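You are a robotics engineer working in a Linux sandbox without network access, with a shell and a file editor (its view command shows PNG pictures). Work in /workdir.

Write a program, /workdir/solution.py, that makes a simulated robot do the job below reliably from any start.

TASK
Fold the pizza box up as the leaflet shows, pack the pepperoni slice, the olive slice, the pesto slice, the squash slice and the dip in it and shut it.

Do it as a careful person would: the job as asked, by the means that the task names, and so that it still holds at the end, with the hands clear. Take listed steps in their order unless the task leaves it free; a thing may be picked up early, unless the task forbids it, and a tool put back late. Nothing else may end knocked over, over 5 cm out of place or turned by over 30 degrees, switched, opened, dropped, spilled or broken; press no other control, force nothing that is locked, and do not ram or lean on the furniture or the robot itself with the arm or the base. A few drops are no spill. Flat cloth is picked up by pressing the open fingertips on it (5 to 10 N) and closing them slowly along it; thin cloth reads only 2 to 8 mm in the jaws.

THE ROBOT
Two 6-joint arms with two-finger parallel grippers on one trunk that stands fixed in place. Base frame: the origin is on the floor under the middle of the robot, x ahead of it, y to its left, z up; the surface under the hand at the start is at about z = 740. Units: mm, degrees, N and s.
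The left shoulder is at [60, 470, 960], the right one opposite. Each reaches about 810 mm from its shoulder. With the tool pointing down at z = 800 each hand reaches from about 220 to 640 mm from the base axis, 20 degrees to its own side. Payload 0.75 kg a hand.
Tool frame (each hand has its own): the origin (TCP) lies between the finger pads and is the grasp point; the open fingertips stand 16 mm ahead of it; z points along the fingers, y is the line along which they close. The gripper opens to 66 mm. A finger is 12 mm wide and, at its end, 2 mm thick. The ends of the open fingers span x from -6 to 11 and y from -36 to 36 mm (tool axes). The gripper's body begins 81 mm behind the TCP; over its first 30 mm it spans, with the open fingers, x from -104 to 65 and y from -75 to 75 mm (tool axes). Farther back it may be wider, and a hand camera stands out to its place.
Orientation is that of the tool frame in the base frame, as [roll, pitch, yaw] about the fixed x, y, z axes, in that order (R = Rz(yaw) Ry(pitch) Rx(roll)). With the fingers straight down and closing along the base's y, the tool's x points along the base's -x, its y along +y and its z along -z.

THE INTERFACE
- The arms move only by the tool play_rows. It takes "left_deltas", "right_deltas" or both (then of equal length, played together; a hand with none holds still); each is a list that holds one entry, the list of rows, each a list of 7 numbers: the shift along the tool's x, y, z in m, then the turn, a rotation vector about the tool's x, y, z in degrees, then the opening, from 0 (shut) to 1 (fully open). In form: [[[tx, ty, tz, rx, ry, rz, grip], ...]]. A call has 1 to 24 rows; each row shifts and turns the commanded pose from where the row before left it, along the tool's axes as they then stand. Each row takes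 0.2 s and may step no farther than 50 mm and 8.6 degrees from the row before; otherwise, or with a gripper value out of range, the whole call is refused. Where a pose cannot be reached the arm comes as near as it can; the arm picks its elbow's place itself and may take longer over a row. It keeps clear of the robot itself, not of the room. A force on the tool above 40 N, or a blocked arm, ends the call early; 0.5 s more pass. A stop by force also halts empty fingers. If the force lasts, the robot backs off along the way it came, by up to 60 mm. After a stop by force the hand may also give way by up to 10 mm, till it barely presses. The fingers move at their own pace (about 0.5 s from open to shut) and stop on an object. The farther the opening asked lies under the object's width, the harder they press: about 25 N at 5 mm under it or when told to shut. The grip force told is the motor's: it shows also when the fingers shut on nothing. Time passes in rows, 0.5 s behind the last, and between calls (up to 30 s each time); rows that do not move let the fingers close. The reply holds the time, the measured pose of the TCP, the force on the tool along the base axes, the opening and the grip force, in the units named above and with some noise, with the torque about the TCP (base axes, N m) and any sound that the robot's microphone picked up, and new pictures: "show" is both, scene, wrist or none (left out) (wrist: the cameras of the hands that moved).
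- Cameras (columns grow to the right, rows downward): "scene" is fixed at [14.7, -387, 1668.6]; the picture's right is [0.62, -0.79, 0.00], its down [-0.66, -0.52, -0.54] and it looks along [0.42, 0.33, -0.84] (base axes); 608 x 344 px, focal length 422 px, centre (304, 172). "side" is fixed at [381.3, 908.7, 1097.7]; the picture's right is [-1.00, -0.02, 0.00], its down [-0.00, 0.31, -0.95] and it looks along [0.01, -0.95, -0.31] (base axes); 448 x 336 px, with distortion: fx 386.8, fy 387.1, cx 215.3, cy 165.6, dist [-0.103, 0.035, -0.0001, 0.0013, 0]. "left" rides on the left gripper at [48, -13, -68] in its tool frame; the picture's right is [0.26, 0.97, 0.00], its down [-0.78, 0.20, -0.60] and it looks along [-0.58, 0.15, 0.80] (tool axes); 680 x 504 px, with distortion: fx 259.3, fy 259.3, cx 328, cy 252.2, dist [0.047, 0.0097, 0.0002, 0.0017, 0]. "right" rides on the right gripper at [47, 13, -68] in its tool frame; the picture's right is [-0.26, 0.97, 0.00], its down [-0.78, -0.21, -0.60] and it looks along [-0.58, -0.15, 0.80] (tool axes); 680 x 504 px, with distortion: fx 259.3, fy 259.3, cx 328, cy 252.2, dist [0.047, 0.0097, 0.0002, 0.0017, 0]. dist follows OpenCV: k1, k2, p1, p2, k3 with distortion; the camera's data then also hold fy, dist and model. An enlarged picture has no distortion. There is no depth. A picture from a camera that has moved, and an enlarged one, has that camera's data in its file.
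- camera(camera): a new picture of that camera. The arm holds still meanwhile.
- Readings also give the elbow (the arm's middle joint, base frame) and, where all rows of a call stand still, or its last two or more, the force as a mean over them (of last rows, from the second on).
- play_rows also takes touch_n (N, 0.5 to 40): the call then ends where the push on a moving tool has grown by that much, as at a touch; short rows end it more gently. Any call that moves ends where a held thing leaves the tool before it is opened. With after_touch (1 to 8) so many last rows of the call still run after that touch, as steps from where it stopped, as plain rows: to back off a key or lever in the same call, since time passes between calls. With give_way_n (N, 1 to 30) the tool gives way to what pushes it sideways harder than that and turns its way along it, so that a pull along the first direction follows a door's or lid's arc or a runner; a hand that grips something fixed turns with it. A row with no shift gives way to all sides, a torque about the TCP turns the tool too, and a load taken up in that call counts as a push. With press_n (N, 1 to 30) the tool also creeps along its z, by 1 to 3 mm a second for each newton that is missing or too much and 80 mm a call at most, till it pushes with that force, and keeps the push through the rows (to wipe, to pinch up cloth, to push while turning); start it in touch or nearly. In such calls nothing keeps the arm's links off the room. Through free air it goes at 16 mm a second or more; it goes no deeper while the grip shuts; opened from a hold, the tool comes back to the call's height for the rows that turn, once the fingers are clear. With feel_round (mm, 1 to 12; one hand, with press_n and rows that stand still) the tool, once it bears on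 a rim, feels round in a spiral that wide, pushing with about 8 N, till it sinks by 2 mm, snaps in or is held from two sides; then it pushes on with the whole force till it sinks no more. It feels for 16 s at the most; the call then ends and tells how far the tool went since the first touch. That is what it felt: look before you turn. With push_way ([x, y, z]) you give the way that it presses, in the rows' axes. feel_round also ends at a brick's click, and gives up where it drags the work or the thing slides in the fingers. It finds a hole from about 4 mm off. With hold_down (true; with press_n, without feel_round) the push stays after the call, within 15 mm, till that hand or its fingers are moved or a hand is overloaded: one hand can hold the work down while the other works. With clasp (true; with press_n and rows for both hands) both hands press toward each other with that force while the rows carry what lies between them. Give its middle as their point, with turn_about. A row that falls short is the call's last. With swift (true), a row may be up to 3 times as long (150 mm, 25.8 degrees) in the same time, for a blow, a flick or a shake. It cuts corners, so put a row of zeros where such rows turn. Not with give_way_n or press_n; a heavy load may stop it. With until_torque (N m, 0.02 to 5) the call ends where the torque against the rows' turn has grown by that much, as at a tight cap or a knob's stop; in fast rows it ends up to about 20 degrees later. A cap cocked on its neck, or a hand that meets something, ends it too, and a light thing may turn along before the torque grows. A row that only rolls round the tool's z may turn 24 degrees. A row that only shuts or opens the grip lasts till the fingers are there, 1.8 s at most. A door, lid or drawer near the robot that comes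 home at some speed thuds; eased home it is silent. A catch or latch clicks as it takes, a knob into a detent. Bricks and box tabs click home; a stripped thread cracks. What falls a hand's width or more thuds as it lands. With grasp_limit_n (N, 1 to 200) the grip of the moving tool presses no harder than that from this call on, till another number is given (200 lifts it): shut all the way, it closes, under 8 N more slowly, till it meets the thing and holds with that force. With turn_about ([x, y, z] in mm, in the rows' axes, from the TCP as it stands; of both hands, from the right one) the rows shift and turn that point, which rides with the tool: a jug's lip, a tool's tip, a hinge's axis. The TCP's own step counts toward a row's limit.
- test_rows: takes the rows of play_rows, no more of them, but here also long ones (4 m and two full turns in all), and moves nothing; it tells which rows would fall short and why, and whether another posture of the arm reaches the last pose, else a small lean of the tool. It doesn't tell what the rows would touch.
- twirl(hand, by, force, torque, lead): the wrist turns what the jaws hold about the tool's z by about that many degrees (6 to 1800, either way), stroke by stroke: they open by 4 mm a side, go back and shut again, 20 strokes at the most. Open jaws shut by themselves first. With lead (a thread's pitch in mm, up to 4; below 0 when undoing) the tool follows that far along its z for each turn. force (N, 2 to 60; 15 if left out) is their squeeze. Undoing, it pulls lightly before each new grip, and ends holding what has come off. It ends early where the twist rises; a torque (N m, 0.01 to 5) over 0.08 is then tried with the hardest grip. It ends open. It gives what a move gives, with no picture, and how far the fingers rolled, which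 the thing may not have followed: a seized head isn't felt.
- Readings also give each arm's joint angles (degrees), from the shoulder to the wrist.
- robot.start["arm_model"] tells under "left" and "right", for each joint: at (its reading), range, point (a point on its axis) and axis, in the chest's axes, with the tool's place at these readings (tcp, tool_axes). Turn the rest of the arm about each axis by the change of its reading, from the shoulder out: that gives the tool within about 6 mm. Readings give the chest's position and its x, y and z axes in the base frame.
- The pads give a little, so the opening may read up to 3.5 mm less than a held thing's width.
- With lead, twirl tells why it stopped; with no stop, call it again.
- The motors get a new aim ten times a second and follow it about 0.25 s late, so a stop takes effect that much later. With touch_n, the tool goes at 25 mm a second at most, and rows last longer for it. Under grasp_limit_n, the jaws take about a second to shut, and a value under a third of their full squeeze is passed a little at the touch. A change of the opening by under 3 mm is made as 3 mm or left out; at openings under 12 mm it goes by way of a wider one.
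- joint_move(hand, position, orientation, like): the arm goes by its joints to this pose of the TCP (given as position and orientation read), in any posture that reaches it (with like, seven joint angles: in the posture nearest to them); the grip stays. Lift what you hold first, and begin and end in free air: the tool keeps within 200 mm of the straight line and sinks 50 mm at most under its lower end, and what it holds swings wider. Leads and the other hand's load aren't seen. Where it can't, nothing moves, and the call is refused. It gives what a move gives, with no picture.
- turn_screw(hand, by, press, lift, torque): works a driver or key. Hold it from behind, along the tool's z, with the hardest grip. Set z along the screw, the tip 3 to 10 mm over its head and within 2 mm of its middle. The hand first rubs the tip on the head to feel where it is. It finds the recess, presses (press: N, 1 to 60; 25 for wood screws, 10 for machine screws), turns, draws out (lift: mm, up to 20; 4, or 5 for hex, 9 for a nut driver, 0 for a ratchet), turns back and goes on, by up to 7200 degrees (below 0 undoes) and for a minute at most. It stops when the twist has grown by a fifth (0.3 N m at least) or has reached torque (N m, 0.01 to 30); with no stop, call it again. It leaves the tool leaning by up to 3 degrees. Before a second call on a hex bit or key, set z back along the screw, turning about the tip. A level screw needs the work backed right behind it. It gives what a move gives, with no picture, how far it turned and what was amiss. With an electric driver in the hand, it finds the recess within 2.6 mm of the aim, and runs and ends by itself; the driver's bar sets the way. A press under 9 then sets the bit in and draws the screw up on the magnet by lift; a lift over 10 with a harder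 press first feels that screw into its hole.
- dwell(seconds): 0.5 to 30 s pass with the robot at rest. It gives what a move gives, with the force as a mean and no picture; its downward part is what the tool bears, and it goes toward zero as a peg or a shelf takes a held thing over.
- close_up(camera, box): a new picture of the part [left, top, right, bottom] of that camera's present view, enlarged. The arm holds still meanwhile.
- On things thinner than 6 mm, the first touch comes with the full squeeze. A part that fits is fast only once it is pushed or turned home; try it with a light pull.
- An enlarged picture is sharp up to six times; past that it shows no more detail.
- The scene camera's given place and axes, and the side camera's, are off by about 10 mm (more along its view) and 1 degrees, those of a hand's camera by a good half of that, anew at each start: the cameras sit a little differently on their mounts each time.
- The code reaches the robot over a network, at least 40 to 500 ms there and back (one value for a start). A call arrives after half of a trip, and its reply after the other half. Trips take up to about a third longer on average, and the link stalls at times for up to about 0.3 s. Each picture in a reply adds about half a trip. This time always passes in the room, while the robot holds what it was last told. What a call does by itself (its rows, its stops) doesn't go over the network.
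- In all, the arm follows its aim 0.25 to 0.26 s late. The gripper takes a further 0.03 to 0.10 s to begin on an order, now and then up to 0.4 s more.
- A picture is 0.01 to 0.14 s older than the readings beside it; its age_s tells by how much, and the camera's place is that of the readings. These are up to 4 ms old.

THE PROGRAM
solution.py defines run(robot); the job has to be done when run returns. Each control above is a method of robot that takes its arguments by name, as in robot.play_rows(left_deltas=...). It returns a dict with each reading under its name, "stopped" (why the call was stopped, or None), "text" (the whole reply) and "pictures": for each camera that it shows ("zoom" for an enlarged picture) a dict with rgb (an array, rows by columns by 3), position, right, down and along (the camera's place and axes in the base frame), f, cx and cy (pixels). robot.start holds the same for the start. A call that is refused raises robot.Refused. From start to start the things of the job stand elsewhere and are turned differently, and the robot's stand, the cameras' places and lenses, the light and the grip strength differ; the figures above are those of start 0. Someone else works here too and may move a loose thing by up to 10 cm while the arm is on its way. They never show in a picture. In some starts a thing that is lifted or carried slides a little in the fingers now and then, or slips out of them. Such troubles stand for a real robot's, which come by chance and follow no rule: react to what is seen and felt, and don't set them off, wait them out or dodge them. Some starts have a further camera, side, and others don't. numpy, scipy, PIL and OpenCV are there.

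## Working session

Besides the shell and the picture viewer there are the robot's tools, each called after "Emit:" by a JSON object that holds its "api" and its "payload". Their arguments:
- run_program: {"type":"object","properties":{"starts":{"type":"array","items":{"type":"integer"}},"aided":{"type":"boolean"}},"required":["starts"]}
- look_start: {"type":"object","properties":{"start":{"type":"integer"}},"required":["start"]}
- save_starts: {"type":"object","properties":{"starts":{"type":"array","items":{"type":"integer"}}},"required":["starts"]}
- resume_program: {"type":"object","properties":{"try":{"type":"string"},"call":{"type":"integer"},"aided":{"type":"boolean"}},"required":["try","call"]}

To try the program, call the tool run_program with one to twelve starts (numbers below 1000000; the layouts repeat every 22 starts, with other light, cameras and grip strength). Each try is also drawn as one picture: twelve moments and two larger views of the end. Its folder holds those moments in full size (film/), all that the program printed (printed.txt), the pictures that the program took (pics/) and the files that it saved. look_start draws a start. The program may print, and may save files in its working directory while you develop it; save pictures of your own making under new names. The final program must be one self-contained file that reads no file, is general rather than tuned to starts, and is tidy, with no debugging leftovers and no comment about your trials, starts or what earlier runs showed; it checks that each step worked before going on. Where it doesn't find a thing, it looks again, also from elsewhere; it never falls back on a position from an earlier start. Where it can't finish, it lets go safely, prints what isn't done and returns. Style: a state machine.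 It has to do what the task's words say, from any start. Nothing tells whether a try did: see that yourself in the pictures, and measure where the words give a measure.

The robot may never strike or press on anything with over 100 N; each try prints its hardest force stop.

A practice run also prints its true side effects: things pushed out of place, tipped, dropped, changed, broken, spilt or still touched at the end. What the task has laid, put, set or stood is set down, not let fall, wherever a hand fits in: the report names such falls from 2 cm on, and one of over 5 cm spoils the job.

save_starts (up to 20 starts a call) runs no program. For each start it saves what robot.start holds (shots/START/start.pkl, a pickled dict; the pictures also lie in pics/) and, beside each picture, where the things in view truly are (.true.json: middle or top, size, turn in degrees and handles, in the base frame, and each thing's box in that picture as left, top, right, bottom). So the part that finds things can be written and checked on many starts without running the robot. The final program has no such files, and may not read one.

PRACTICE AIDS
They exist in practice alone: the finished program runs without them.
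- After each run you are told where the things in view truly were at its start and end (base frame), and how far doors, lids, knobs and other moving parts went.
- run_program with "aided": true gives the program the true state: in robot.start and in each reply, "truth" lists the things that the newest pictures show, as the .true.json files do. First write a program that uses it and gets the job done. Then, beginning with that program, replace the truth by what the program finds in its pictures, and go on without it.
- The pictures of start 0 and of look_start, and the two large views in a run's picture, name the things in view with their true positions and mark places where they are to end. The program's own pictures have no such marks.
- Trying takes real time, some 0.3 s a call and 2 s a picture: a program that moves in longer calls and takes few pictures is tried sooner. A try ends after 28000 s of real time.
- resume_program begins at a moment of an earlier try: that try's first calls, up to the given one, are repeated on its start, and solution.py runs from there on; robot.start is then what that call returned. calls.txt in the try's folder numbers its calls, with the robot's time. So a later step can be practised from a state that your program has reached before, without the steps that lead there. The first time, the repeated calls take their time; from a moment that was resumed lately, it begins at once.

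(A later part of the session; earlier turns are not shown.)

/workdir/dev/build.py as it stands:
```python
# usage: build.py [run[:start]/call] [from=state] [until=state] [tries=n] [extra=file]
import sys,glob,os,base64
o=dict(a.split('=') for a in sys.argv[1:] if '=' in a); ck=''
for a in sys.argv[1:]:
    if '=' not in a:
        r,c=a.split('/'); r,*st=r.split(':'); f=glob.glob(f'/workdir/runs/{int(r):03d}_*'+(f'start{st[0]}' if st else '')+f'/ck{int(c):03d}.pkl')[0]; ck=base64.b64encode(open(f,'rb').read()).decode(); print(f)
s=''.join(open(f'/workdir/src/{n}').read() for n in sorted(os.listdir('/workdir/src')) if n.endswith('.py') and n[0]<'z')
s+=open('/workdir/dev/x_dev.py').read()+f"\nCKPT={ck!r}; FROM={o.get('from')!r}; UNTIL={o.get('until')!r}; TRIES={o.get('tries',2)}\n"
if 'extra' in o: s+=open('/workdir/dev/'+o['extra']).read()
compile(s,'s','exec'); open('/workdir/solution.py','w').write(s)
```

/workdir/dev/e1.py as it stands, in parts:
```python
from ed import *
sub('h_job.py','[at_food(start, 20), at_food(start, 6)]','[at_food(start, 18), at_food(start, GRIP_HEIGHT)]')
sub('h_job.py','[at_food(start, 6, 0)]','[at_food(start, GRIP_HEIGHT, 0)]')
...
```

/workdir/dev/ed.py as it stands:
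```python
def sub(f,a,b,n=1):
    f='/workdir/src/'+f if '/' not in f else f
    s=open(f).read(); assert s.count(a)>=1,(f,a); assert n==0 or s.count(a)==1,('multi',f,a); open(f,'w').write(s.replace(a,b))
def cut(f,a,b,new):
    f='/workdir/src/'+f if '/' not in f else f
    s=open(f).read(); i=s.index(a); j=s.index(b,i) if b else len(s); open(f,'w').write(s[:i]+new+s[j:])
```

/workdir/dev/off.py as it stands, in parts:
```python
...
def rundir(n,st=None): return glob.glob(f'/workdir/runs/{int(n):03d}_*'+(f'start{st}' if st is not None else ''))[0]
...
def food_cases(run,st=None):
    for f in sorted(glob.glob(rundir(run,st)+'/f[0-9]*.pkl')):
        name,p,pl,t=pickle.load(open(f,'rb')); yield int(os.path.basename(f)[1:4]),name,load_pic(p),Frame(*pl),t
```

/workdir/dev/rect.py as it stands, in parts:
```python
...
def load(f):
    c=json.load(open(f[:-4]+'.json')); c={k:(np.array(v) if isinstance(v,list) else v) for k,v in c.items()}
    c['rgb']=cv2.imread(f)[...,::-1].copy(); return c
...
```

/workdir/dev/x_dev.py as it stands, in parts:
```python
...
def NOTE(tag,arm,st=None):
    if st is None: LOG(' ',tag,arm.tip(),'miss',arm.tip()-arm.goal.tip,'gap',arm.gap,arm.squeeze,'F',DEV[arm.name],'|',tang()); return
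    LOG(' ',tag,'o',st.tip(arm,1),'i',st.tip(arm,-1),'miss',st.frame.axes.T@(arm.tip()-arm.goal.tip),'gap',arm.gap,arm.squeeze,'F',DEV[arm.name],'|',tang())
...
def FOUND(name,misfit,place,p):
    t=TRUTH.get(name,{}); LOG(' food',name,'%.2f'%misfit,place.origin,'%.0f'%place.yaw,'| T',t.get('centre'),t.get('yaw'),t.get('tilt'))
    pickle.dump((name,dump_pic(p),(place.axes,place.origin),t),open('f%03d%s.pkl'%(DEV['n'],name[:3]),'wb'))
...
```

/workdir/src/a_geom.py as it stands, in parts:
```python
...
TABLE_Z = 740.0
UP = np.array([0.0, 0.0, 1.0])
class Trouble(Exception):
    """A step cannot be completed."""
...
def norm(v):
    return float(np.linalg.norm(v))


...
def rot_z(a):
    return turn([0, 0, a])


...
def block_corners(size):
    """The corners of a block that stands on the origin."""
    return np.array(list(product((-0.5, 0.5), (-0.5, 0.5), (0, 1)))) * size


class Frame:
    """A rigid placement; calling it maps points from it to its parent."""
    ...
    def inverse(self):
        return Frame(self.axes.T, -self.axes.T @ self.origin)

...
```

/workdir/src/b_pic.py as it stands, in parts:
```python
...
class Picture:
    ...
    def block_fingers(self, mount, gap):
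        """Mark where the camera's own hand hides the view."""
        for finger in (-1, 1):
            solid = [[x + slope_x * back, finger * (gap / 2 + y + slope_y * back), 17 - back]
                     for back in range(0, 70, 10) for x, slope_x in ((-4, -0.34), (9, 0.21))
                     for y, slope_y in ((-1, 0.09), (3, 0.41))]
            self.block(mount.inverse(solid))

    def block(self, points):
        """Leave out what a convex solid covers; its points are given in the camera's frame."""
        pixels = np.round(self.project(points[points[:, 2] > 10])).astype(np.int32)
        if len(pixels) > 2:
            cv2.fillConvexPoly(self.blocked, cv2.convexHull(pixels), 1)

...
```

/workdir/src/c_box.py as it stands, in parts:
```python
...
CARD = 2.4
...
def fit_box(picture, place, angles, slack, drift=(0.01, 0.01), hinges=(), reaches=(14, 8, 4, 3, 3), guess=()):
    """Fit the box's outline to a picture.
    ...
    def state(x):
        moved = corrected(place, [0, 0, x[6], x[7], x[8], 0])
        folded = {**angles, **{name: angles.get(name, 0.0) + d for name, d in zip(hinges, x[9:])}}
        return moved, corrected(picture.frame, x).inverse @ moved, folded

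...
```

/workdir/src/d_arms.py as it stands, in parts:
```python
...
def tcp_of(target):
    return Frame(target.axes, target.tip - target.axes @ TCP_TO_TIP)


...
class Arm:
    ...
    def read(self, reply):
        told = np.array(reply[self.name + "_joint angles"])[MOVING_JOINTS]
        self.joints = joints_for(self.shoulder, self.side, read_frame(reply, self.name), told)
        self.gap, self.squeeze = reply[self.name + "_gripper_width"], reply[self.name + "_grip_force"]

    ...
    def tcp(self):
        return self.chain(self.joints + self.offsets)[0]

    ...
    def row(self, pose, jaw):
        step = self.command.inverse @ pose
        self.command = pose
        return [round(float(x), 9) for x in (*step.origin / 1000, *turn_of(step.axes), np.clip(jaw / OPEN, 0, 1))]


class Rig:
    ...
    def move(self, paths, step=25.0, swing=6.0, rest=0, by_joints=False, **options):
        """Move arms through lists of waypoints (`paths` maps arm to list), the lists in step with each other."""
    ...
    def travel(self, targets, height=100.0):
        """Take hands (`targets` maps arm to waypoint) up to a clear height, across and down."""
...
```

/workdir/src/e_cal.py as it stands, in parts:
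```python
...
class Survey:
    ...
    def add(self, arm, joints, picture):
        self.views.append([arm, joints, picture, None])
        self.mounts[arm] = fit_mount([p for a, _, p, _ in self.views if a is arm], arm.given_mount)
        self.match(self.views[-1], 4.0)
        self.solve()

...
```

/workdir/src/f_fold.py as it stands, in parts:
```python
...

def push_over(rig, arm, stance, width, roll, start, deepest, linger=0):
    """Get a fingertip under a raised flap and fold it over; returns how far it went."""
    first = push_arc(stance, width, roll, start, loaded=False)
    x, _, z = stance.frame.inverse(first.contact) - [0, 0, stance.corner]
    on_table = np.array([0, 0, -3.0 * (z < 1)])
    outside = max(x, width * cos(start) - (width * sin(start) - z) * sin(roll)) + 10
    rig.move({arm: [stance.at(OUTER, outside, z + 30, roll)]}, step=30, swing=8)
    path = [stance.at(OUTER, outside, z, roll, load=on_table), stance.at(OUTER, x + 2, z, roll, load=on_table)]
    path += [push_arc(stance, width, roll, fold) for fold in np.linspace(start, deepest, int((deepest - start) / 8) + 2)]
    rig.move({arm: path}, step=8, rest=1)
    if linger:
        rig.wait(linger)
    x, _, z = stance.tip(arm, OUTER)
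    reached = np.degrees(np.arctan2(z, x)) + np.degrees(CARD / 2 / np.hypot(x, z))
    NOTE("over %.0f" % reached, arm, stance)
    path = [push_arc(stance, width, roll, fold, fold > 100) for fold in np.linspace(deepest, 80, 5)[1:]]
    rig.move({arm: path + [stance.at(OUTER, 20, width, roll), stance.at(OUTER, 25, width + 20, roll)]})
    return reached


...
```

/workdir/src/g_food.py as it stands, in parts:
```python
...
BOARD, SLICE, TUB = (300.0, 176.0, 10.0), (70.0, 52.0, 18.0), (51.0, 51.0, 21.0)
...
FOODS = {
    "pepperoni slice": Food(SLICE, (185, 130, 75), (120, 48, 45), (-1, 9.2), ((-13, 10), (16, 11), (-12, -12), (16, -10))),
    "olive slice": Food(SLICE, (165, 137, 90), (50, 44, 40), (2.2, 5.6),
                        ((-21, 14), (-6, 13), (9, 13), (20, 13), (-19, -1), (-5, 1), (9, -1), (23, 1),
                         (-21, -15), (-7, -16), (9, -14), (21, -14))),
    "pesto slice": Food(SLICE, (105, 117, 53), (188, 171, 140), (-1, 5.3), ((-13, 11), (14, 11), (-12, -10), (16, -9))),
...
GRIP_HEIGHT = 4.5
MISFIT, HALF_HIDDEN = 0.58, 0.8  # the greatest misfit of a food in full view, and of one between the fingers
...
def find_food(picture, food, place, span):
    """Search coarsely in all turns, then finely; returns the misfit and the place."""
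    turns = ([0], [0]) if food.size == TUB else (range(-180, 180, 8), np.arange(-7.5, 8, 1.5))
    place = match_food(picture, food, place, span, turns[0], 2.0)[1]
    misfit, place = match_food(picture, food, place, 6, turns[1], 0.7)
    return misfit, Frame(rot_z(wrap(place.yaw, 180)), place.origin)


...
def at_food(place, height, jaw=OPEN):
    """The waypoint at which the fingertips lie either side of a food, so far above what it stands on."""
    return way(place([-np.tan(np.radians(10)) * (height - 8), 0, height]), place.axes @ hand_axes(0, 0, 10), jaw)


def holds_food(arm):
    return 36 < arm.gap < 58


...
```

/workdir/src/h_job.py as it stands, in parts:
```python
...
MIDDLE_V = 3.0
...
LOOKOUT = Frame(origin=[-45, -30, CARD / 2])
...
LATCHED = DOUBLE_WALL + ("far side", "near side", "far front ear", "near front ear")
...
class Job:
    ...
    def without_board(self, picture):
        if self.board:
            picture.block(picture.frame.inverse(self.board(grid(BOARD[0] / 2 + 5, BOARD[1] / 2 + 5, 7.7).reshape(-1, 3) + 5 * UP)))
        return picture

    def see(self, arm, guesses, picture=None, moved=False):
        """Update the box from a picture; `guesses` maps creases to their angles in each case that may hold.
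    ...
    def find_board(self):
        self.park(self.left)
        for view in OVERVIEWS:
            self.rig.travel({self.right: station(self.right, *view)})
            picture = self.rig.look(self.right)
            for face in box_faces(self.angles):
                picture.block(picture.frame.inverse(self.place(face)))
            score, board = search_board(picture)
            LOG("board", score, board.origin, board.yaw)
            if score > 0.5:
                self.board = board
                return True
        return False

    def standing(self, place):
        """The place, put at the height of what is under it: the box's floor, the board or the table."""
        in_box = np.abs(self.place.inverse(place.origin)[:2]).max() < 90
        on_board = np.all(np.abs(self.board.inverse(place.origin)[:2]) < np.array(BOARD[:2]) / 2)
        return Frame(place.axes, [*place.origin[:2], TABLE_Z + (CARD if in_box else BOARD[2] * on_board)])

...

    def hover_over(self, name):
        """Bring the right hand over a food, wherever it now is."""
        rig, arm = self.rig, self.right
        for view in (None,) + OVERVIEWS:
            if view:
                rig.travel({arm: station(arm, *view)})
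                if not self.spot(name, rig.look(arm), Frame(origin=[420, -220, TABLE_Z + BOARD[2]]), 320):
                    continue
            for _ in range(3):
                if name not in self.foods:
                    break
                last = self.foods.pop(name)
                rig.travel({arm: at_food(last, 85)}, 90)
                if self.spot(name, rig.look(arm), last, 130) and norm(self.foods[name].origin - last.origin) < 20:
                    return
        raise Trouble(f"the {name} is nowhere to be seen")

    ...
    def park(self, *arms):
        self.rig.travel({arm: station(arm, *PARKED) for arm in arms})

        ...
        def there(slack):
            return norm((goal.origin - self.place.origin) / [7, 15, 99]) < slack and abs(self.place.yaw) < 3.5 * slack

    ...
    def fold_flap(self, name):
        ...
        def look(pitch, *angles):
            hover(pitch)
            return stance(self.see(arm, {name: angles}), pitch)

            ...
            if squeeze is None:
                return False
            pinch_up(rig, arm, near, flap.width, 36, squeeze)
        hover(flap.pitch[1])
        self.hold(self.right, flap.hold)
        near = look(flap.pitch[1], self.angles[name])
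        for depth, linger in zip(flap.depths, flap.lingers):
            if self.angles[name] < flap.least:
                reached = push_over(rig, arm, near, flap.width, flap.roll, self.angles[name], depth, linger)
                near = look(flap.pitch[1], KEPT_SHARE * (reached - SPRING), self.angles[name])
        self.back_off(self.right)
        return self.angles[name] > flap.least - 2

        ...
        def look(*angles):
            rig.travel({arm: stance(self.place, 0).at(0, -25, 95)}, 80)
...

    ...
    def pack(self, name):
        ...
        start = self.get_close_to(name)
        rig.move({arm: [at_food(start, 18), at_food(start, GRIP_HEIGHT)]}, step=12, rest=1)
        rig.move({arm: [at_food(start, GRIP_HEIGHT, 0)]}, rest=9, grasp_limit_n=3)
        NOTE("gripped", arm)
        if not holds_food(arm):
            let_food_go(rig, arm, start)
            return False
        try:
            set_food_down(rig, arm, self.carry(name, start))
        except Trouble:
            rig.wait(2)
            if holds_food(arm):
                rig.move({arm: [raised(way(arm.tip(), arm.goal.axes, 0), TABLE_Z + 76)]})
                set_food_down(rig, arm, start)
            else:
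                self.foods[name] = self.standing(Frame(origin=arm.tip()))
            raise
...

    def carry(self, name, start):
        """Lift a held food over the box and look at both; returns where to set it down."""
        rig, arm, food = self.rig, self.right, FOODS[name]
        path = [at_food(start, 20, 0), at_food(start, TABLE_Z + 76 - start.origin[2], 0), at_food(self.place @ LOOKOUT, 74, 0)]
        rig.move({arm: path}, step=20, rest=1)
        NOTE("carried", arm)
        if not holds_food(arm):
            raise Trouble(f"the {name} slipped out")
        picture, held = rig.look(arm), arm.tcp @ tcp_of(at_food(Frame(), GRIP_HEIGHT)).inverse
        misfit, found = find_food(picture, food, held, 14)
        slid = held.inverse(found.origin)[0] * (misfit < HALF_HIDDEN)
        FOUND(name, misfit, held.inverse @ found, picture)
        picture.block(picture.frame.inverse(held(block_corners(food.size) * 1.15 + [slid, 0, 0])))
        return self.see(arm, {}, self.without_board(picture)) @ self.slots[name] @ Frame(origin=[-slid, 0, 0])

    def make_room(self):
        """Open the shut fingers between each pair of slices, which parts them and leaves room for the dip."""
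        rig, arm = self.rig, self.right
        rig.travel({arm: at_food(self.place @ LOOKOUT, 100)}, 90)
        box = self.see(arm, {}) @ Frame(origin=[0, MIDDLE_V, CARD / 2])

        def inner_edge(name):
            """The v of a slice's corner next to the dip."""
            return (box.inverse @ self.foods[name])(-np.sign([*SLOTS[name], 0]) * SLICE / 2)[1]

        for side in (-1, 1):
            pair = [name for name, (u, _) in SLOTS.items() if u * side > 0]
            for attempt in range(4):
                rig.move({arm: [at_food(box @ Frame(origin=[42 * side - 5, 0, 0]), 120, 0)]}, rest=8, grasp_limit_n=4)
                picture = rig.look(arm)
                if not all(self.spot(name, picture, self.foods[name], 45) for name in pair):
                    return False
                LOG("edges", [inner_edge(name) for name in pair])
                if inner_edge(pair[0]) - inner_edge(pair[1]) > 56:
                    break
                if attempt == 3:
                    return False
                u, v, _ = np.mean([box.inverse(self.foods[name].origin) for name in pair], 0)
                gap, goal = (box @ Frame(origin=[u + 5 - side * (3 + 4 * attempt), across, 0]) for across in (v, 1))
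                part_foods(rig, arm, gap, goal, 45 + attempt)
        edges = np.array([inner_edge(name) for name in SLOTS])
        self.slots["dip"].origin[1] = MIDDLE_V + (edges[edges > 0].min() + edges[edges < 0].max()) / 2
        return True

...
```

```bash
cd /workdir; grep -A22 "STATE pack the pepperoni" runs/067_start112/log.txt | head -24 | cut -c1-250; grep -h -B1 "held thing left" runs/0[56]*/log.txt | cut -c1-260; python3 - <<'E'
import cv2,numpy as np,glob
f=sorted(glob.glob('/workdir/runs/067_start112/pics/*right.png')); print([x[-13:] for x in f[-28:]])
E
```

```text
[363] STATE pack the pepperoni slice t=814
[364]  food pepperoni slice 0.23 [ 353.7 -246.8  750. ] -12 | T [354.0, -247.0, 759.0] -102.0 0
[366]  food pepperoni slice 0.10 [ 352.3 -247.3  750. ] -11 | T [354.0, -247.0, 759.0] -102.0 0
[368]  food pepperoni slice 0.11 [ 356.2 -248.1  750. ] -11 | T [354.0, -247.0, 759.0] -102.0 0
[368]   close [ 348.2 -246.5  780. ] miss [-0.2  0.1  0. ] gap 65.5 0.0 F [2. 2. 5.] | nfe=89.6 fw=89.5 wt=91.3 ns=90.8 iw=87.9 ffe=89.6 fs=89.4 lf=71.2
[370]   gripped [ 358.4 -245.7  754.9] miss [1.6 2.5 0.4] gap 46.5 1.9 F [-5. -3.  1.] | nfe=89.6 fw=89.5 wt=91.3 ns=90.8 iw=87.9 ffe=89.6 fs=89.4 lf=71.2
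[371]   TEXT ['stopped in row 10 (right hand): the held thing left the tool; the commanded pose is now the measured one'] [([342.7, -141.1, 832.4], [0.9, 0.1, 1.3], 17.0)]
[372]   TROUBLE [('pack', 1549), ('carry', 1567), ('move', 596)] Trouble('a move was cut short: stopped in row 10 (right hand): the held thing left the tool; the commanded pos
[372] END pack the pepperoni slice False  ([399.0, -81.0], 2.0, 0)
[372] STATE pack the pepperoni slice t=833
[379]  see l 271 286 [397.7 -80.1] 2.6 ns=90 nfe=90 nbe=95 fs=90 ffe=90 fbe=93 iw=90 wt=90 fw=90 ng=90 fg=90 lf=73 bw=26 lid=-1 | T ([399.0, -81.0], 2.0, 0) nfe=89.6 fw=89.5 wt=91.2 iw=87.9 ng=88.6 lid=-1.1 lf=71.2 fg=90.5
[381]  food pepperoni slice 1.30 [ 351.  -306.5  750. ] -44 | T [342.0, -191.0, 775.0] -133.0 86
[383]  food pepperoni slice 0.86 [ 349.5 -185.3  740. ] -24 | T [342.0, -191.0, 775.0] -133.0 86
[385]  food pepperoni slice 1.10 [ 394.5 -343.7  750. ] -10 | T [342.0, -191.0, 775.0] -133.0 86
[387]  food pepperoni slice 1.24 [ 391.3 -354.9  750. ] -14 | T [342.0, -191.0, 775.0] -133.0 86
[389]  food pepperoni slice 1.25 [ 224.  -332.2  740. ] 61 | T [342.0, -191.0, 775.0] -133.0 86
[391]  food pepperoni slice 1.20 [ 209.9 -240.9  740. ] 58 | T [342.0, -191.0, 775.0] -133.0 86
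[391]   TROUBLE [('pack', 1537)] Trouble('the pepperoni slice is nowhere to be seen')
[391] END pack the pepperoni slice False  ([399.0, -81.0], 2.0, 0)
[391] STATE pack the pepperoni slice t=870
[398]  see l 270 285 [397.9 -80.1] 2.6 ns=90 nfe=90 nbe=95 fs=90 ffe=90 fbe=91 iw=90 wt=90 fw=90 ng=90 fg=90 lf=73 bw=27 lid=-1 | T ([399.0, -81.0], 2.0, 0) nfe=89.6 fw=89.5 wt=91.2 iw=87.9 ng=88.6 lid=-1.1 lf=71.2 fg=90.5
[400]  food pepperoni slice 0.86 [ 349.9 -184.7  740. ] -26 | T [342.0, -191.0, 775.0] -133.0 86
[402]  food pepperoni slice 1.10 [ 394.5 -343.7  750. ] -11 | T [342.0, -191.0, 775.0] -133.0 86
[404]  food pepperoni slice 1.25 [ 391.3 -354.9  750. ] -14 | T [342.0, -191.0, 775.0] -133.0 86
[410]  see r 82 92 [401.8 -79. ] 1.6 ns=90 nfe=90 nbe=85 fs=90 ffe=90 fbe=85 iw=90 wt=90 fw=90 ng=90 fg=90 lf=71 bw=26 lid=3 | T ([399.0, -82.0], 1.0, 0) ns=89.8 nbe=89.2 nfe=89.6 fw=89.4 wt=90.9 iw=88.2 fs=89.3 lf=70 ffe=89.6
[411]   TEXT ['stopped in row 12 (right hand): the held thing left the tool; the commanded pose is now the measured one']
[412]   TROUBLE [('pack', 1521), ('set_food_down', 1124), ('move', 585)] Trouble('a move was cut short: stopped in row 12 (right hand): the held thing left the tool; the commanded pos
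--
[212]   pinch10 o [36.5 -0.5 33.4] i [-8.3 -0.4  1.9] miss [-0.8 -0.4 -0.2] gap 54.8 8.1 F [-6. -8. 23.] | nfe=101.2 wt=13 iw=29.9 ffe=86.2 fs=77.1 nbe=79 fbe=84.2
[213]   TEXT ['stopped in row 4 (right hand): the held thing left the tool; the commanded pose is now the measured one']
[213]   TROUBLE [('raise_front_wall', 1415), ('pinch_up', 830), ('move', 585)] Trouble('a move was cut short: stopped in row 4 (right hand): the held thing left the tool; the commanded pose
--
[154]   ear2 o [11.8 20.2 15.3] i [-19.7  21.1  14.8] miss [  3.  -10.6  -7. ] gap 31.5 1.2 F [-8. 19.  6.] | ns=79.8 nfe=-0.9 nbe=106.9 fs=78.4 ffe=-1
[155]   TEXT ['stopped in row 9 (left hand): the held thing left the tool; the commanded pose is now the measured one'] [([297.4, 132.7, 779.6], [-0.3, 0.4, 0.7], 14.2)]
[155]   TROUBLE [('fold_ear', 1410), ('wrap_ear', 913), ('move', 596)] Trouble('a move was cut short: stopped in row 9 (left hand): the held thing left the tool; the commanded pose 
--
[587]  see r 71 79 [403.4 -83.6] 1.2 ns=90 nfe=90 nbe=101 fs=90 ffe=90 fbe=90 iw=90 wt=90 fw=90 ng=93 fg=91 lf=73 bw=24 lid=10 | T ([401.0, -83.0], 2.0, 0) ns=89.1 nfe=89.6 fw=89.4 nbe=84.5 wt=88 iw=91.2 fs=89.1 lf=72.5 ffe=89.6
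[592]   TEXT ['stopped in row 7 (right hand): the held thing left the tool; the commanded pose is now the measured one'] [([401.0, -79.8, 762.6], [-0.3, 1.2, 1.1], 47.1)]
[599]   set [ 534.1 -307.1  753.8] miss [0.5 2.2 0.8] gap 47.1 5.2 F [-9. -4.  4.] | nfe=89.6 fw=89.4 wt=88 iw=91.2 fs=89.1 ng=89.9 lf=72.5 ffe=89.6
[600]   TROUBLE [('pack', 1538), ('set_food_down', 1141), ('move', 596)] Trouble('a move was cut short: stopped in row 7 (right hand): the held thing left the tool; the commanded pose
--
[370]   gripped [ 358.4 -245.7  754.9] miss [1.6 2.5 0.4] gap 46.5 1.9 F [-5. -3.  1.] | nfe=89.6 fw=89.5 wt=91.3 ns=90.8 iw=87.9 ffe=89.6 fs=89.4 lf=71.2
[371]   TEXT ['stopped in row 10 (right hand): the held thing left the tool; the commanded pose is now the measured one'] [([342.7, -141.1, 832.4], [0.9, 0.1, 1.3], 17.0)]
[372]   TROUBLE [('pack', 1549), ('carry', 1567), ('move', 596)] Trouble('a move was cut short: stopped in row 10 (right hand): the held thing left the tool; the commanded pos
['223_right.png', '231_right.png', '244_right.png', '413_right.png', '414_right.png', '416_right.png', '418_right.png', '431_right.png', '433_right.png', '436_right.png', '438_right.png', '440_right.png', '442_right.png', '451_right.png', '453_right.png', '455_right.png', '458_right.png', '460_right.png', '469_right.png', '471_right.png', '473_right.png', '475_right.png', '477_right.png', '487_right.png', '489_right.png', '491_right.png', '493_right.png', '495_right.png']
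```

```bash
cd /workdir; python3 - <<'E'
import cv2,numpy as np,glob
d='/workdir/runs/067_start112/'
f=sorted(glob.glob(d+'film/*'))[-1]
a=cv2.imread(f); print(a.shape)
b=cv2.imread(d+'pics/433_right.png')
h=504; a=cv2.resize(a,(int(a.shape[1]*h/a.shape[0]),h))
cv2.imwrite('/tmp/m.png',np.hstack([a,b]))
E
grep -n "^3[67][0-9]" runs/067_start112/calls.txt | sed -n '8,14p' | cut -c1-200; grep -h -E "food .* \[ *-?[0-9.]+ +-?[0-9.]+ +0\. *\]" runs/06[1-7]*/log.txt | awk '{print $3}' | sort | uniq -c
```

```text
(400, 640, 3)
367:367 820.6 s play_rows
368:368 820.7 s camera
369:369 822.6 s play_rows
370:370 826.2 s play_rows
371:371 830.1 s play_rows
372:372 832.7 s dwell
373:373 835.7 s play_rows
     17 dip
     13 olive
      6 pepperoni
      9 pesto
     10 squash
```

View /tmp/m.png

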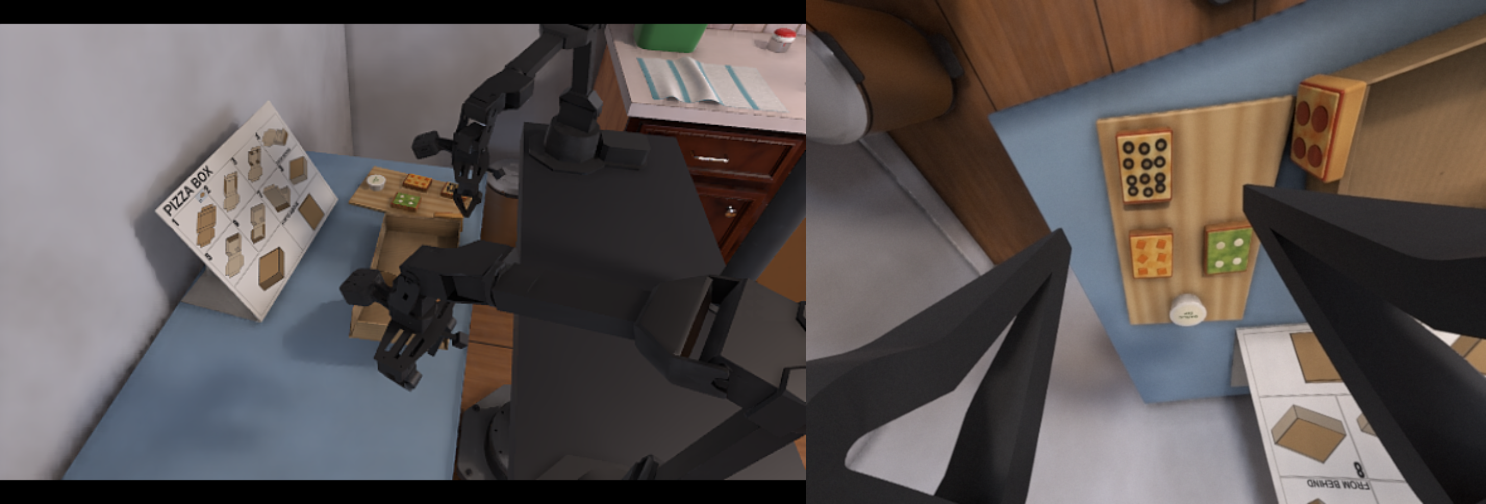

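```bash
cd /workdir; grep -h -E "edges|parted" runs/067_start{110,124,111,117}/log.txt | sed -E 's/np.float64\((-?[0-9]+\.[0-9])[0-9]*\)/\1/g' | cut -c1-62 | paste - - | head -24; awk '/STATE fold the near wing/{p=1} /STATE fold the far wing/{p=0} p' runs/067_start129/log.txt | grep -E "see|over|END|pinch" | sed -E 's/ns=.*(ng=[-0-9]+).*\| T/\1 T/; s/ (ns|nfe|nbe|fs|ffe|fbe|fw|wt|iw)=[-0-9.]+//g' | cut -c1-150 | head -30
```

```text
[480] edges [13.3, -8.3]	[489]   parted [362.7 -80.5 750.8] miss [0.3 0.7 0.6] gap 44.2
[492] edges [29.3, -24.1]	[501]   parted [366.3 -81.7 750.2] miss [-0.5 -0.7  0. ] gap 4
[504] edges [30.0, -26.7]	[506] edges [10.3, -9.0]
[515]   parted [435.4 -78.5 750.3] miss [-0.3 -0.2 -0.1] gap 4	[518] edges [32.7, -28.8]
[467] edges [10.2, -10.1]	[476]   parted [364.1 -86.3 749. ] miss [-1.  -1.2 -0.9] gap 4
[479] edges [28.6, -26.5]	[488]   parted [370.  -85.  749.4] miss [-0.3 -0.  -0.5] gap 4
[491] edges [28.6, -25.9]	[497]   parted [375.7 -84.8 750. ] miss [0.7 0.1 0.1] gap 47.0
[500] edges [29.3, -27.2]	[502] edges [10.8, -6.5]
[508]   parted [438.8 -85.3 748.8] miss [-1.9 -1.9 -1.1] gap 4	[511] edges [29.5, -30.0]
[537] edges [12.0, -8.4]	[546]   parted [361.4 -74.4 751.2] miss [ 0.6 -0.7  0.5] gap 4
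[549] edges [30.9, -28.4]	[551] edges [11.0, -10.0]
[558]   parted [435.3 -70.2 750.3] miss [-1.1 -0.6 -0.6] gap 4	[561] edges [30.7, -30.5]
[449] edges [10.5, -11.3]	[458]   parted [370.3 -77.  748.7] miss [-0.1  0.6 -1.5] gap 4
[461] edges [29.8, -26.7]	[463] edges [12.4, -10.2]
[472]   parted [441.8 -78.1 750. ] miss [-0.1 -0.6 -0.4] gap 4	[475] edges [30.6, -29.4]
[327]  see l 135 140 [402.   72.6] 0.3 | T ([405.0, 72.0], 0.0, 0)
[333]  see l 135 140 [413.4 -71.1] 1.9 | T ([416.0, -72.0], 2.0, 0) bw=-1.2
[336]  see l 169 183 [413.4 -72.3] 1.8 ng=-3 T ([416.0, -72.0], 2.0, 0) bw=-1.2 lid=1
[341]   pinch10 o [25.5 -0.1 18.8] i [-6.9 -0.3  0.9] miss [-3.5 -0.2 -4. ] gap 37.0 0.1 F [-7.  6. 19.] | bw=-0.7
[345]  see l 174 185 [414.2 -73.5] 1.8 ng=-2 T ([416.0, -74.0], 2.0, 0)
[349]   pinch12 o [42.2 -0.7 -0.3] i [ 2.  -0.6  0.2] miss [ 4.  -0.7 -0.9] gap 40.2 7.7 F [ 6. -7.  8.] | ng=2.1
[352]   pinch12 o [30.8 -0.4 23.5] i [-3.1 -0.1  1.4] miss [ 1.9 -0.2 -1.4] gap 40.5 12.2 F [-13.   8.  28.] | ng=36.1
[356]  see l 174 186 [417.6 -76.2] 1.2 ng=23 T ([421.0, -77.0], 1.0, 0) ng=14.6
[360]  see l 128 183 [418.  -76.3] 1.2 ng=27 T ([420.0, -77.0], 1.0, 0) ng=14.6
[363]   over 177 o [-26.5  -5.7   2.4] i [-89.9  -5.6  18.7] miss [ 0.5 -5.6 -1.1] gap 65.5 0.3 F [-8.  8. 10.] | ng=14.8
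[366]  see l 121 180 [416.9 -77. ] 0.5 ng=26 T ([419.0, -78.0], 0.0, 0) ng=14.8
[369]   over 179 o [-26.6  -4.8   1.8] i [-90.3  -4.6  18.4] miss [ 0.3 -4.7 -1.5] gap 65.8 0.8 F [-9.  7. 13.] | ng=14.6
[372]  see l 124 178 [415.8 -77.4] -0.0 ng=26 T ([418.0, -79.0], 0.0, 0) ng=14.6
[376]   over 178 o [-26.3  -4.4   2.1] i [-89.7  -4.3  18.5] miss [ 0.7 -4.4 -1.3] gap 65.5 0.9 F [-7.  8. 10.] | ng=16
[379]  see l 116 178 [414.6 -79. ] -0.9 ng=27 T ([417.0, -80.0], -1.0, 0) ng=16
[383]   over 179 o [-26.3  -4.7   1.7] i [-90.   -4.4  18.2] miss [ 0.5 -4.6 -1.7] gap 65.8 1.5 F [-11.   7.  12.] | ng=15.7
[386]  see l 110 175 [412.7 -80.7] -2.7 ng=28 T ([416.0, -81.0], -3.0, 0) ng=15.7
[388] END fold the near wing False  ([416.0, -80.0], -3.0, 0)
[395]  see l 273 285 [412.9 -78. ] -2.8 ng=15 T ([416.0, -80.0], -3.0, 0) ng=15.7
[397]  see l 162 171 [412.5 -79.5] -2.8 ng=26 T ([416.0, -80.0], -3.0, 0) ng=15.7
[401]  see l 122 171 [413.  -80.2] -2.7 ng=28 T ([415.0, -81.0], -3.0, 0) ng=15.7
[404]   over 178 o [-27.   -5.2   2.1] i [-90.7  -5.4  18.7] miss [-0.1 -5.3 -1.2] gap 65.8 0.5 F [-7.  7. 13.] | ng=15.8
[407]  see l 120 167 [411.3 -80.7] -3.4 ng=29 T ([414.0, -82.0], -3.0, 0) ng=15.8
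[410]   over 179 o [-25.7  -5.1   1.8] i [-89.4  -4.7  18.5] miss [ 1.2 -4.9 -1.5] gap 65.8 0.4 F [-10.   8.  14.] | ng=14
[413]  see l 119 165 [410.4 -81.3] -3.8 ng=27 T ([413.0, -82.0], -4.0, 0) ng=14
[417]   over 178 o [-26.8  -5.1   2.3] i [-90.6  -4.9  19.2] miss [ 0.1 -5.  -0.9] gap 66.0 1.5 F [-6.  5. 15.] | ng=13.1
[420]  see l 116 164 [410.4 -81.5] -3.9 ng=28 T ([413.0, -82.0], -4.0, 0) ng=13.1
[424]   over 177 o [-28.   -4.3   2.4] i [-91.7  -4.3  19.2] miss [-1.1 -4.3 -0.8] gap 65.8 0.8 F [-10.   8.  14.] | ng=15.9
[427]  see l 106 162 [408.  -83.2] -5.6 ng=28 T ([411.0, -84.0], -6.0, 0) ng=15.9
[429] END fold the near wing False  ([411.0, -83.0], -6.0, 0)
```

```bash
cd /workdir/dev; cat > t10.py <<'E'
from off import *
class U(pickle.Unpickler):
    def persistent_load(s,k): return None if k=='robot' else globals()[k]
for st in (110,111,117,118,124,129):
    d=rundir(67,st); cks=sorted(glob.glob(d+'/ck*.pkl')); out=[]
    for n,name,p,pl,t in food_cases(67,st):
        if abs(pl.origin[2]-742.4)>.1: continue
        c=[c for c in cks if int(c[-7:-4])==n]
        if not c: continue
        job,state,_,T,*_=U(open(c[0],'rb')).load(); arm=job.right
        if state.endswith('dip') and name!='dip': continue
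        res=[]
        for blk in (0,1):
            if blk:
                p.blocked[:]=0; p.block_fingers(arm.mount,47); held=arm.tcp@tcp_of(at_food(Frame(),GRIP_HEIGHT)).inverse
                p.block(p.frame.inverse(held(block_corners(FOODS[name].size)*1.15)))
            job.without_board(p)
            hinges={k:1.5 for k in job.angles if k not in LATCHED}
            fit=fit_box(p,job.place,job.angles,(.3,1.5),(3,8),hinges,(24,14,8,4,3,3))
            tb=T['pizza box']; true=Frame(rot_z(tb['yaw']),[*tb['centre'][:2],0]).inverse([*t['centre'][:2],0])[:2]
            res.append('%d/%d %s'%(len(fit.agree),len(fit.expected),fit.seen.inverse(pl.origin)[:2]-true))
        out.append(name[:3]+' '+res[1])
    print(st,' | '.join(out))
E
python3 t10.py; grep -h -A2 carried ../runs/067_start11[08]/log.txt | grep see | cut -c1-40
```

```text
110 pep 48/116 [ 1.9 -2.7] | oli 39/79 [-2.   0.1] | pes 6/45 [-0.5  0.6] | dip 39/46 [-0.7 -1.5]
111 pep 58/129 [ 0.4 -2. ] | oli 59/87 [-1.8  0.5] | pes 26/36 [-2.  -0.1] | dip 35/39 [ 0.5 -1.3]
[390]  see r 65 111 [398.2 -84.7] 2.4 ns
[411]  see r 68 122 [398.3 -84.7] 2.3 ns
[432]  see r 69 114 [398.3 -84.4] 2.3 ns
[468]  see r 72 113 [398.4 -84.5] 2.3 ns
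[528]  see r 51 93 [398.6 -84.9] 2.2 ns=
[376]  see r 73 99 [401.4 -87.3] 1.9 ns=
[395]  see r 81 83 [401.5 -86.5] 1.7 ns=
[414]  see r 69 70 [401.7 -86.3] 1.6 ns=
[434]  see r 72 74 [402.1 -86.8] 1.5 ns=
[480]  see r 83 100 [402.3 -86.9] 1.7 nsTraceback (most recent call last):
  File "/workdir/dev/t10.py", line 21, in <module>
    res.append('%d/%d %s'%(len(fit.agree),len(fit.expected),fit.seen.inverse(pl.origin)[:2]-true))
                               ^^^^^^^^^
AttributeError: 'NoneType' object has no attribute 'agree'
```

```bash
cd /workdir/dev; cat > t10.py <<'E'
from off import *
class U(pickle.Unpickler):
    def persistent_load(s,k): return None if k=='robot' else globals()[k]
for d in sorted(glob.glob('/workdir/runs/06[1-7]_*')):
    r,st=int(d.split('/')[-1][:3]),int(d.split('start')[-1]); cks=sorted(glob.glob(d+'/ck*.pkl')); out=[]
    for n,name,p,pl,t in food_cases(r,st):
        if abs(pl.origin[2]-742.4)>.1 or name!='dip': continue
        c=[c for c in cks if int(c[-7:-4])==n]
        if not c: continue
        job,state,_,T,*_=U(open(c[0],'rb')).load(); arm=job.right
        p.blocked[:]=0; p.block_fingers(arm.mount,47); held=arm.tcp@tcp_of(at_food(Frame(),GRIP_HEIGHT)).inverse
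        p.block(p.frame.inverse(held(block_corners(FOODS[name].size)*1.15)))
        job.without_board(p)
        hinges={k:1.5 for k in job.angles if k not in LATCHED}
        fit=fit_box(p,job.place,job.angles,(.3,1.5),(3,8),hinges,(24,14,8,4,3,3))
        tb=T['pizza box']; true=Frame(rot_z(tb['yaw']),[*tb['centre'][:2],0]).inverse([*t['centre'][:2],0])[:2]
        print(st,'%d/%d %s'%(len(fit.agree),len(fit.expected),fit.seen.inverse(pl.origin)[:2]-true) if fit else None,true,end=' | ')
E
python3 t10.py
```

```text
25 29/30 [-1.  -1.1] [2.1 6. ] | 28 33/33 [-0.7  0.3] [2.1 1.9] | 31 41/44 [0.8 1.4] [0. 5.] | 32 28/28 [-0.4  1.1] [1.1 2. ] | 35 35/36 [0.2 1.4] [ 1. -1.] | 37 15/35 [-1.5  1.5] [0. 0.] | 33 20/20 [ 0.1 -1.1] [0. 2.] | 34 30/31 [0.  0.7] [1.4 5.9] | 38 28/28 [-0.1 -1.1] [0.2 4. ] | 39 38/41 [-0.2  0.5] [1. 1.] | 40 10/26 [-0.9 -0. ] [2.1 1.9] | 42 31/33 [0.8 0.8] [0.5 9. ] | 43 32/32 [-1.3  0.9] [-0.9  4. ] | 42 33/35 [0.2 1.8] [-0.9  1.1] | 110 39/46 [-0.7 -1.5] [-1.1 -2. ] | 111 35/39 [ 0.5 -1.3] [-0.8  4. ] | 117 38/40 [0.8 1.4] [0. 2.] | 118 23/23 [-0.3  2. ] [1.1 2. ] | 124 15/34 [-0.9  3. ] [0.1 3. ] | 129 19/19 [0.  2.3] [-2.  3.] | 
```

```bash
cd /workdir; for d in runs/06[1-7]_*; do echo -n "${d##*start}: "; grep -h -A1 carried $d/log.txt | grep food | sed -E 's/.*food (...)[a-z ]* ([0-9.]+) \[ *([-0-9.]+) +([-0-9.]+) +[-0-9.]+ *\] ([-0-9]+).*/\1 \3,\4,\5/' | tr '\n' ' '; echo; done | grep -v ': $'
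```

```text
25: pep -3.3,1.,-1 oli 0.7,0.,1 pes -4.,2.,-1 squ -3.4,0.,-0 dip -2.7,0.7,0 
28: pep -6.,1.1,-1 oli -2.7,0.5,1 pes -0.,-0.7,-1 squ -6.,0.,-0 dip -0.7,0.7,0 
31: pep -4.6,1.6,-1 oli 0.7,-0.,-1 pes -2.,-0.6,0 squ -1.3,-0.,-2 dip 1.4,0.,-0 
32: pep -4.7,1.,-1 oli -4.7,0.3,-1 pes -0.7,-0.7,0 squ -2.,0.,1 dip 1.3,-0.7,0 
35: pep -10.,1.4,-1 oli -5.3,0.7,1 pes -4.7,-0.3,1 squ -4.,0.7,-0 dip -5.3,2.7,-0 
37: pep -5.8,2.4,-1 oli 1.3,0.6,-1 pes 0.,-0.7,0 squ -3.3,-0.,0 dip -2.,0.7,0 
25: pes -5.3,-0.4,1 
25: pes -2.,-0.6,1 
33: pep 0.,0.7,-1 oli 2.,0.6,-1 pes 0.,-0.7,0 squ -4.7,0.7,-0 dip -3.4,0.7,-0 
34: pep -3.3,1.,-1 oli 0.,0.7,-1 pes -3.3,-0.4,0 squ -2.,0.,-2 dip -1.3,1.3,0 
38: pep -2.7,0.9,-1 oli -0.,0.7,0 pes 0.7,-0.7,0 squ -6.7,0.,-0 dip 0.,0.,0 
39: pep 2.,0.6,-1 oli 0.7,-0.,-1 pes -1.3,-0.6,0 squ -2.7,0.,-2 dip -2.6,0.6,-0 
40: pep -1.3,0.8,-1 oli -4.,0.3,0 pes -1.3,-0.8,1 squ -8.7,1.3,-1 dip -2.6,1.3,-0 dip -1.3,0.7,0 
42: pep 0.7,0.7,-2 oli 2.,-0.1,-1 pes -2.,-0.6,1 squ -2.7,-0.,0 dip 10.,-2.,0 
43: pep -2.,0.8,-1 oli -2.7,0.2,-1 pes -1.3,-0.6,0 squ -0.7,-0.,0 dip -0.7,0.,-0 
42: dip -4.,1.3,-0 
110: pep -3.3,1.,-1 oli 1.3,-0.1,-1 pes -0.7,-0.7,-1 squ 0.,-0.7,-0 dip -4.7,4.,-0 
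111: pep -7.9,1.3,-2 oli -2.,0.6,1 pes -2.7,-0.1,-1 squ -4.,0.,-0 dip 0.,0.,-0 
117: pep -3.2,1.6,-1 oli -4.,0.3,1 pes -4.,-0.3,1 squ -0.,0.7,1 dip -2.,0.7,-0 
118: pep 0.1,1.3,-1 oli -1.3,0.1,-1 pes -5.3,-0.3,0 squ -4.,-0.,-1 dip -1.3,0.,-0 
124: pep 3.3,0.4,-1 oli 2.,-0.1,-1 pes -2.7,-0.2,1 squ -6.,0.,-0 dip 0.,0.,0 
129: pep -5.8,2.4,1 oli 0.1,1.3,-1 pes -1.4,0.5,2 squ -4.,1.3,-0 dip -5.3,2.,-0 
```

```bash
cd /workdir/dev; cat > t11.py <<'E'
from off import *
R={}
for d in sorted(glob.glob('/workdir/runs/067_*')):
    r,st=int(d.split('/')[-1][:3]),int(d.split('start')[-1]); seen=set()
    for n,name,p,pl,t in food_cases(r,st):
        if abs(pl.origin[2]-742.4)>.1 or name in seen: continue
        seen.add(name); eye=p.frame.origin; row=[]
        for dz in (-18,0,18):
            q=Frame(pl.axes,pl.origin+UP*dz); m,f=find_food(p,FOODS[name],q,24); row.append('%.2f'%m)
        R.setdefault(name,[]).append('/'.join(row))
for k,v in R.items(): print(k,*v)
E
python3 t11.py
```

```text
pepperoni slice 0.31/0.25/0.59 0.30/0.23/0.55 0.31/0.25/0.60 0.28/0.22/0.59 0.25/0.18/0.52 0.27/0.17/0.49
olive slice 0.51/0.32/0.68 0.55/0.41/0.79 0.52/0.37/0.76 0.49/0.38/0.81 0.49/0.31/0.74 0.52/0.36/0.75
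pesto slice 0.33/0.23/0.68 0.30/0.18/0.70 0.32/0.19/0.71 0.31/0.24/0.73 0.30/0.14/0.63 0.28/0.13/0.64
squash slice 0.41/0.28/0.86 0.41/0.31/0.90 0.40/0.32/0.91 0.40/0.29/0.92 0.38/0.24/0.80 0.40/0.25/0.77
dip 0.37/0.37/0.63 0.48/0.47/0.73 0.41/0.38/0.64 0.41/0.39/0.66 0.40/0.35/0.59 0.38/0.35/0.62
```

```bash
cd /workdir/dev; python3 - <<'E'
from ed import *
cut('h_job.py','    def standing(self, place):','    def hover_over(self, name):','''    def in_box(self, place):
        return np.abs(self.place.inverse(place.origin)[:2]).max() < 90

    def standing(self, place):
        """The place, put at the height of what is under it: the box's floor, the board or the table."""
        on_board = np.all(np.abs(self.board.inverse(place.origin)[:2]) < np.array(BOARD[:2]) / 2)
        return Frame(place.axes, [*place.origin[:2], TABLE_Z + (CARD if self.in_box(place) else BOARD[2] * on_board)])

    def spot(self, name, picture, near, span):
        """Look for a food in a picture; returns whether it is there."""
        food = FOODS[name]
        misfit, place = find_food(picture, food, near, span)
        if self.standing(place).origin[2] != near.origin[2]:
            misfit, place = find_food(picture, food, self.standing(place), 20)
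        if self.in_box(place) and name not in self.set_down:
            on_slice = find_food(picture, food, place @ Frame(origin=SLICE[2] * UP), 24)
            if on_slice[0] < misfit + 0.1:
                misfit, place = on_slice
        if self.in_box(place) and food.size == TUB:
            place = Frame((self.place @ self.slots[name]).axes, place.origin)
        FOUND(name, misfit, place, picture)
        if misfit < MISFIT:
            self.foods[name] = place
        return misfit < MISFIT

''')
sub('h_job.py','''        self.park(self.left)
        self.hover_over(name)
        if name in self.set_down''','''        self.park(self.left)
        goal = self.look_into_box() @ slot
        self.hover_over(name)
        if name in self.set_down''')
sub('h_job.py','self.carry(name, start))','self.carry(name, start, goal))')
cut('h_job.py','    def carry(self, name, start):','        def inner_edge(name):','''    def look_into_box(self):
        self.rig.travel({self.right: at_food(self.place @ LOOKOUT, 90)}, 90)
        return self.see(self.right, {})

    def carry(self, name, start, goal):
        """Lift a held food over its place in the box; returns that place, shifted by as much as the food has slid."""
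        rig, arm = self.rig, self.right
        path = [at_food(start, 20, 0), at_food(start, TABLE_Z + 76 - start.origin[2], 0), at_food(goal, 72, 0)]
        rig.move({arm: path}, swing=8, rest=1)
        NOTE("carried", arm)
        if not holds_food(arm):
            raise Trouble(f"the {name} slipped out")
        picture, held = rig.look(arm), arm.tcp @ tcp_of(at_food(Frame(), GRIP_HEIGHT)).inverse
        misfit, found = find_food(picture, FOODS[name], held, 14)
        FOUND(name, misfit, held.inverse @ found, picture)
        return goal @ Frame(origin=[-held.inverse(found.origin)[0] * (misfit < HALF_HIDDEN), 0, 0])

    def make_room(self):
        """Open the shut fingers between each pair of slices, which parts them and leaves room for the dip."""
        rig, arm = self.rig, self.right
        box = self.look_into_box() @ Frame(origin=[0, MIDDLE_V, CARD / 2])

''')
sub('h_job.py','45 + attempt)','46 - side + attempt)')
sub('f_fold.py','''def push_over(rig, arm, stance, width, roll, start, deepest, linger=0):
    """Get a fingertip under a raised flap and fold it over; returns how far it went."""
''','''def push_over(rig, arm, stance, width, roll, start, deepest, linger=0):
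    """Get a fingertip under a flap that is raised by `start` or more and fold it over; returns how far it went."""
''')
sub('h_job.py','flap.roll, self.angles[name], depth, linger)','flap.roll, min(self.angles[name], 13), depth, linger)')
E
sed -n '/    def pack(self/,/    def look_into_box/p' ../src/h_job.py; grep -h -B1 " over " ../runs/067_start11[0-8]/log.txt | grep -A1 see | grep -v '^--' | paste - - | sed -E 's/.*see l [0-9]+ [0-9]+ [^=]*\] [-0-9.]+ //' | python3 -c "
import sys,re
for l in sys.stdin:
    a,b=l.split('| T')[:2]; A=dict(re.findall(r'(\w+)=(-?[\d.]+)',a)); T=dict(re.findall(r'(\w+)=(-?[\d.]+)',b.split('over')[0]))
    k=[k for k in ('lf','fg','ng','fs','ns') if k in A][0]; print(k,A[k],T.get(k),end=' | ')
"
```

```text
    def pack(self, name):
        rig, arm, size = self.rig, self.right, FOODS[name].size
        slot = self.slots[name]

        def in_slot():
            off = (self.place @ slot).inverse @ self.foods[name]
            return norm(off.origin[:2]) < 9 and (size == TUB or abs(wrap(off.yaw, 180)) < 12)

        self.park(self.left)
        goal = self.look_into_box() @ slot
        self.hover_over(name)
        if name in self.set_down and in_slot():
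            return True
        self.set_down.discard(name)
        start = self.get_close_to(name)
        rig.move({arm: [at_food(start, 18), at_food(start, GRIP_HEIGHT)]}, step=12, rest=1)
        rig.move({arm: [at_food(start, GRIP_HEIGHT, 0)]}, rest=9, grasp_limit_n=3)
        NOTE("gripped", arm)
        if not holds_food(arm):
            let_food_go(rig, arm, start)
            return False
        try:
            set_food_down(rig, arm, self.carry(name, start, goal))
        except Trouble:
            rig.wait(2)
            if holds_food(arm):
                rig.move({arm: [raised(way(arm.tip(), arm.goal.axes, 0), TABLE_Z + 76)]})
                set_food_down(rig, arm, start)
            else:
                self.foods[name] = self.standing(Frame(origin=arm.tip()))
            raise
        self.set_down.add(name)
        self.foods[name] = self.place @ slot
        self.hover_over(name)
        return in_slot()

    def look_into_box(self):
ns 14 13.8 | ns 79 78.8 | fs 15 14.7 | fs 79 79 | ng 24 15.7 | fg 14 14 | lf 13 14.6 | ns 16 15.5 | fs 17 16 | ng 12 13.8 | fg 8 8.6 | lf 12 15.2 | ns 15 14.4 | ns 76 76.6 | fs 9 8.1 | ng 14 15.4 | fg 13 11.9 | lf 12 15.1 | ns 17 16.6 | fs 13 12.7 | ns 14 13.5 | ns 78 78.4 | fs 13 12.4 | ng 10 15 | fg 11 11.3 | lf 8 12.1 | ns 13 13.9 | fs 10 8.9 | fs 79 79.4 | ng 16 15 | fg 9 9.2 | lf 21 21.4 | 
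```

```bash
cd /workdir; python3 - <<'E'
import glob,re,numpy as np
for d in sorted(glob.glob('runs/0[56]*_start*')):
    try: L=open(d+'/log.txt').read()
    except: continue
    P={}
    for m in re.finditer(r'food (\w+).*\| T \[(.*?)\] (\S+) (\S+)',L):
        p=np.array(eval('['+m[2]+']')); n=m[1]
        if p[2]<765 and p[1]<-200:
            if n in P and np.linalg.norm(P[n][0]-p)>5: print(d[5:],n,P[n][0],P[n][1],'->',p,m[3],'d=',(p-P[n][0])[:2])
            P[n]=(p,m[3])
E
cd dev; python3 mock.py 2>&1 | tail -5; python3 build.py 67:112/363 tries=5
```

```text
059_start19 olive [ 288. -362.  759.] -86.0 -> [ 318. -312.  756.] -85.0 d= [30. 50.]
060_start19 olive [ 288. -362.  759.] -86.0 -> [ 310. -311.  759.] -85.0 d= [22. 51.]
061_start31 olive [ 284. -373.  759.] -86.0 -> [ 282. -300.  759.] -85.0 d= [-2. 73.]
061_start35 pesto [ 441. -281.  759.] -98.0 -> [ 372. -286.  759.] -97.0 d= [-69.  -5.]
065_start40 pesto [ 434. -260.  759.] -89.0 -> [ 346. -268.  759.] -88.0 d= [-88.  -8.]
067_start110 squash [ 464. -382.  759.] -94.0 -> [ 475. -303.  759.] -94.0 d= [11. 79.]
067_start111 pesto [ 389. -284.  759.] -92.0 -> [ 299. -292.  759.] -91.0 d= [-90.  -8.]
067_start129 dip [ 493. -299.  760.] -85.0 -> [ 401. -268.  760.] -84.0 d= [-92.  31.]
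Traceback (most recent call last):
  File "/workdir/dev/mock.py", line 43, in <module>
    if sys.argv[1]=='slides':
       ~~~~~~~~^^^
IndexError: list index out of range
/workdir/runs/067_start112/ck363.pkl
```

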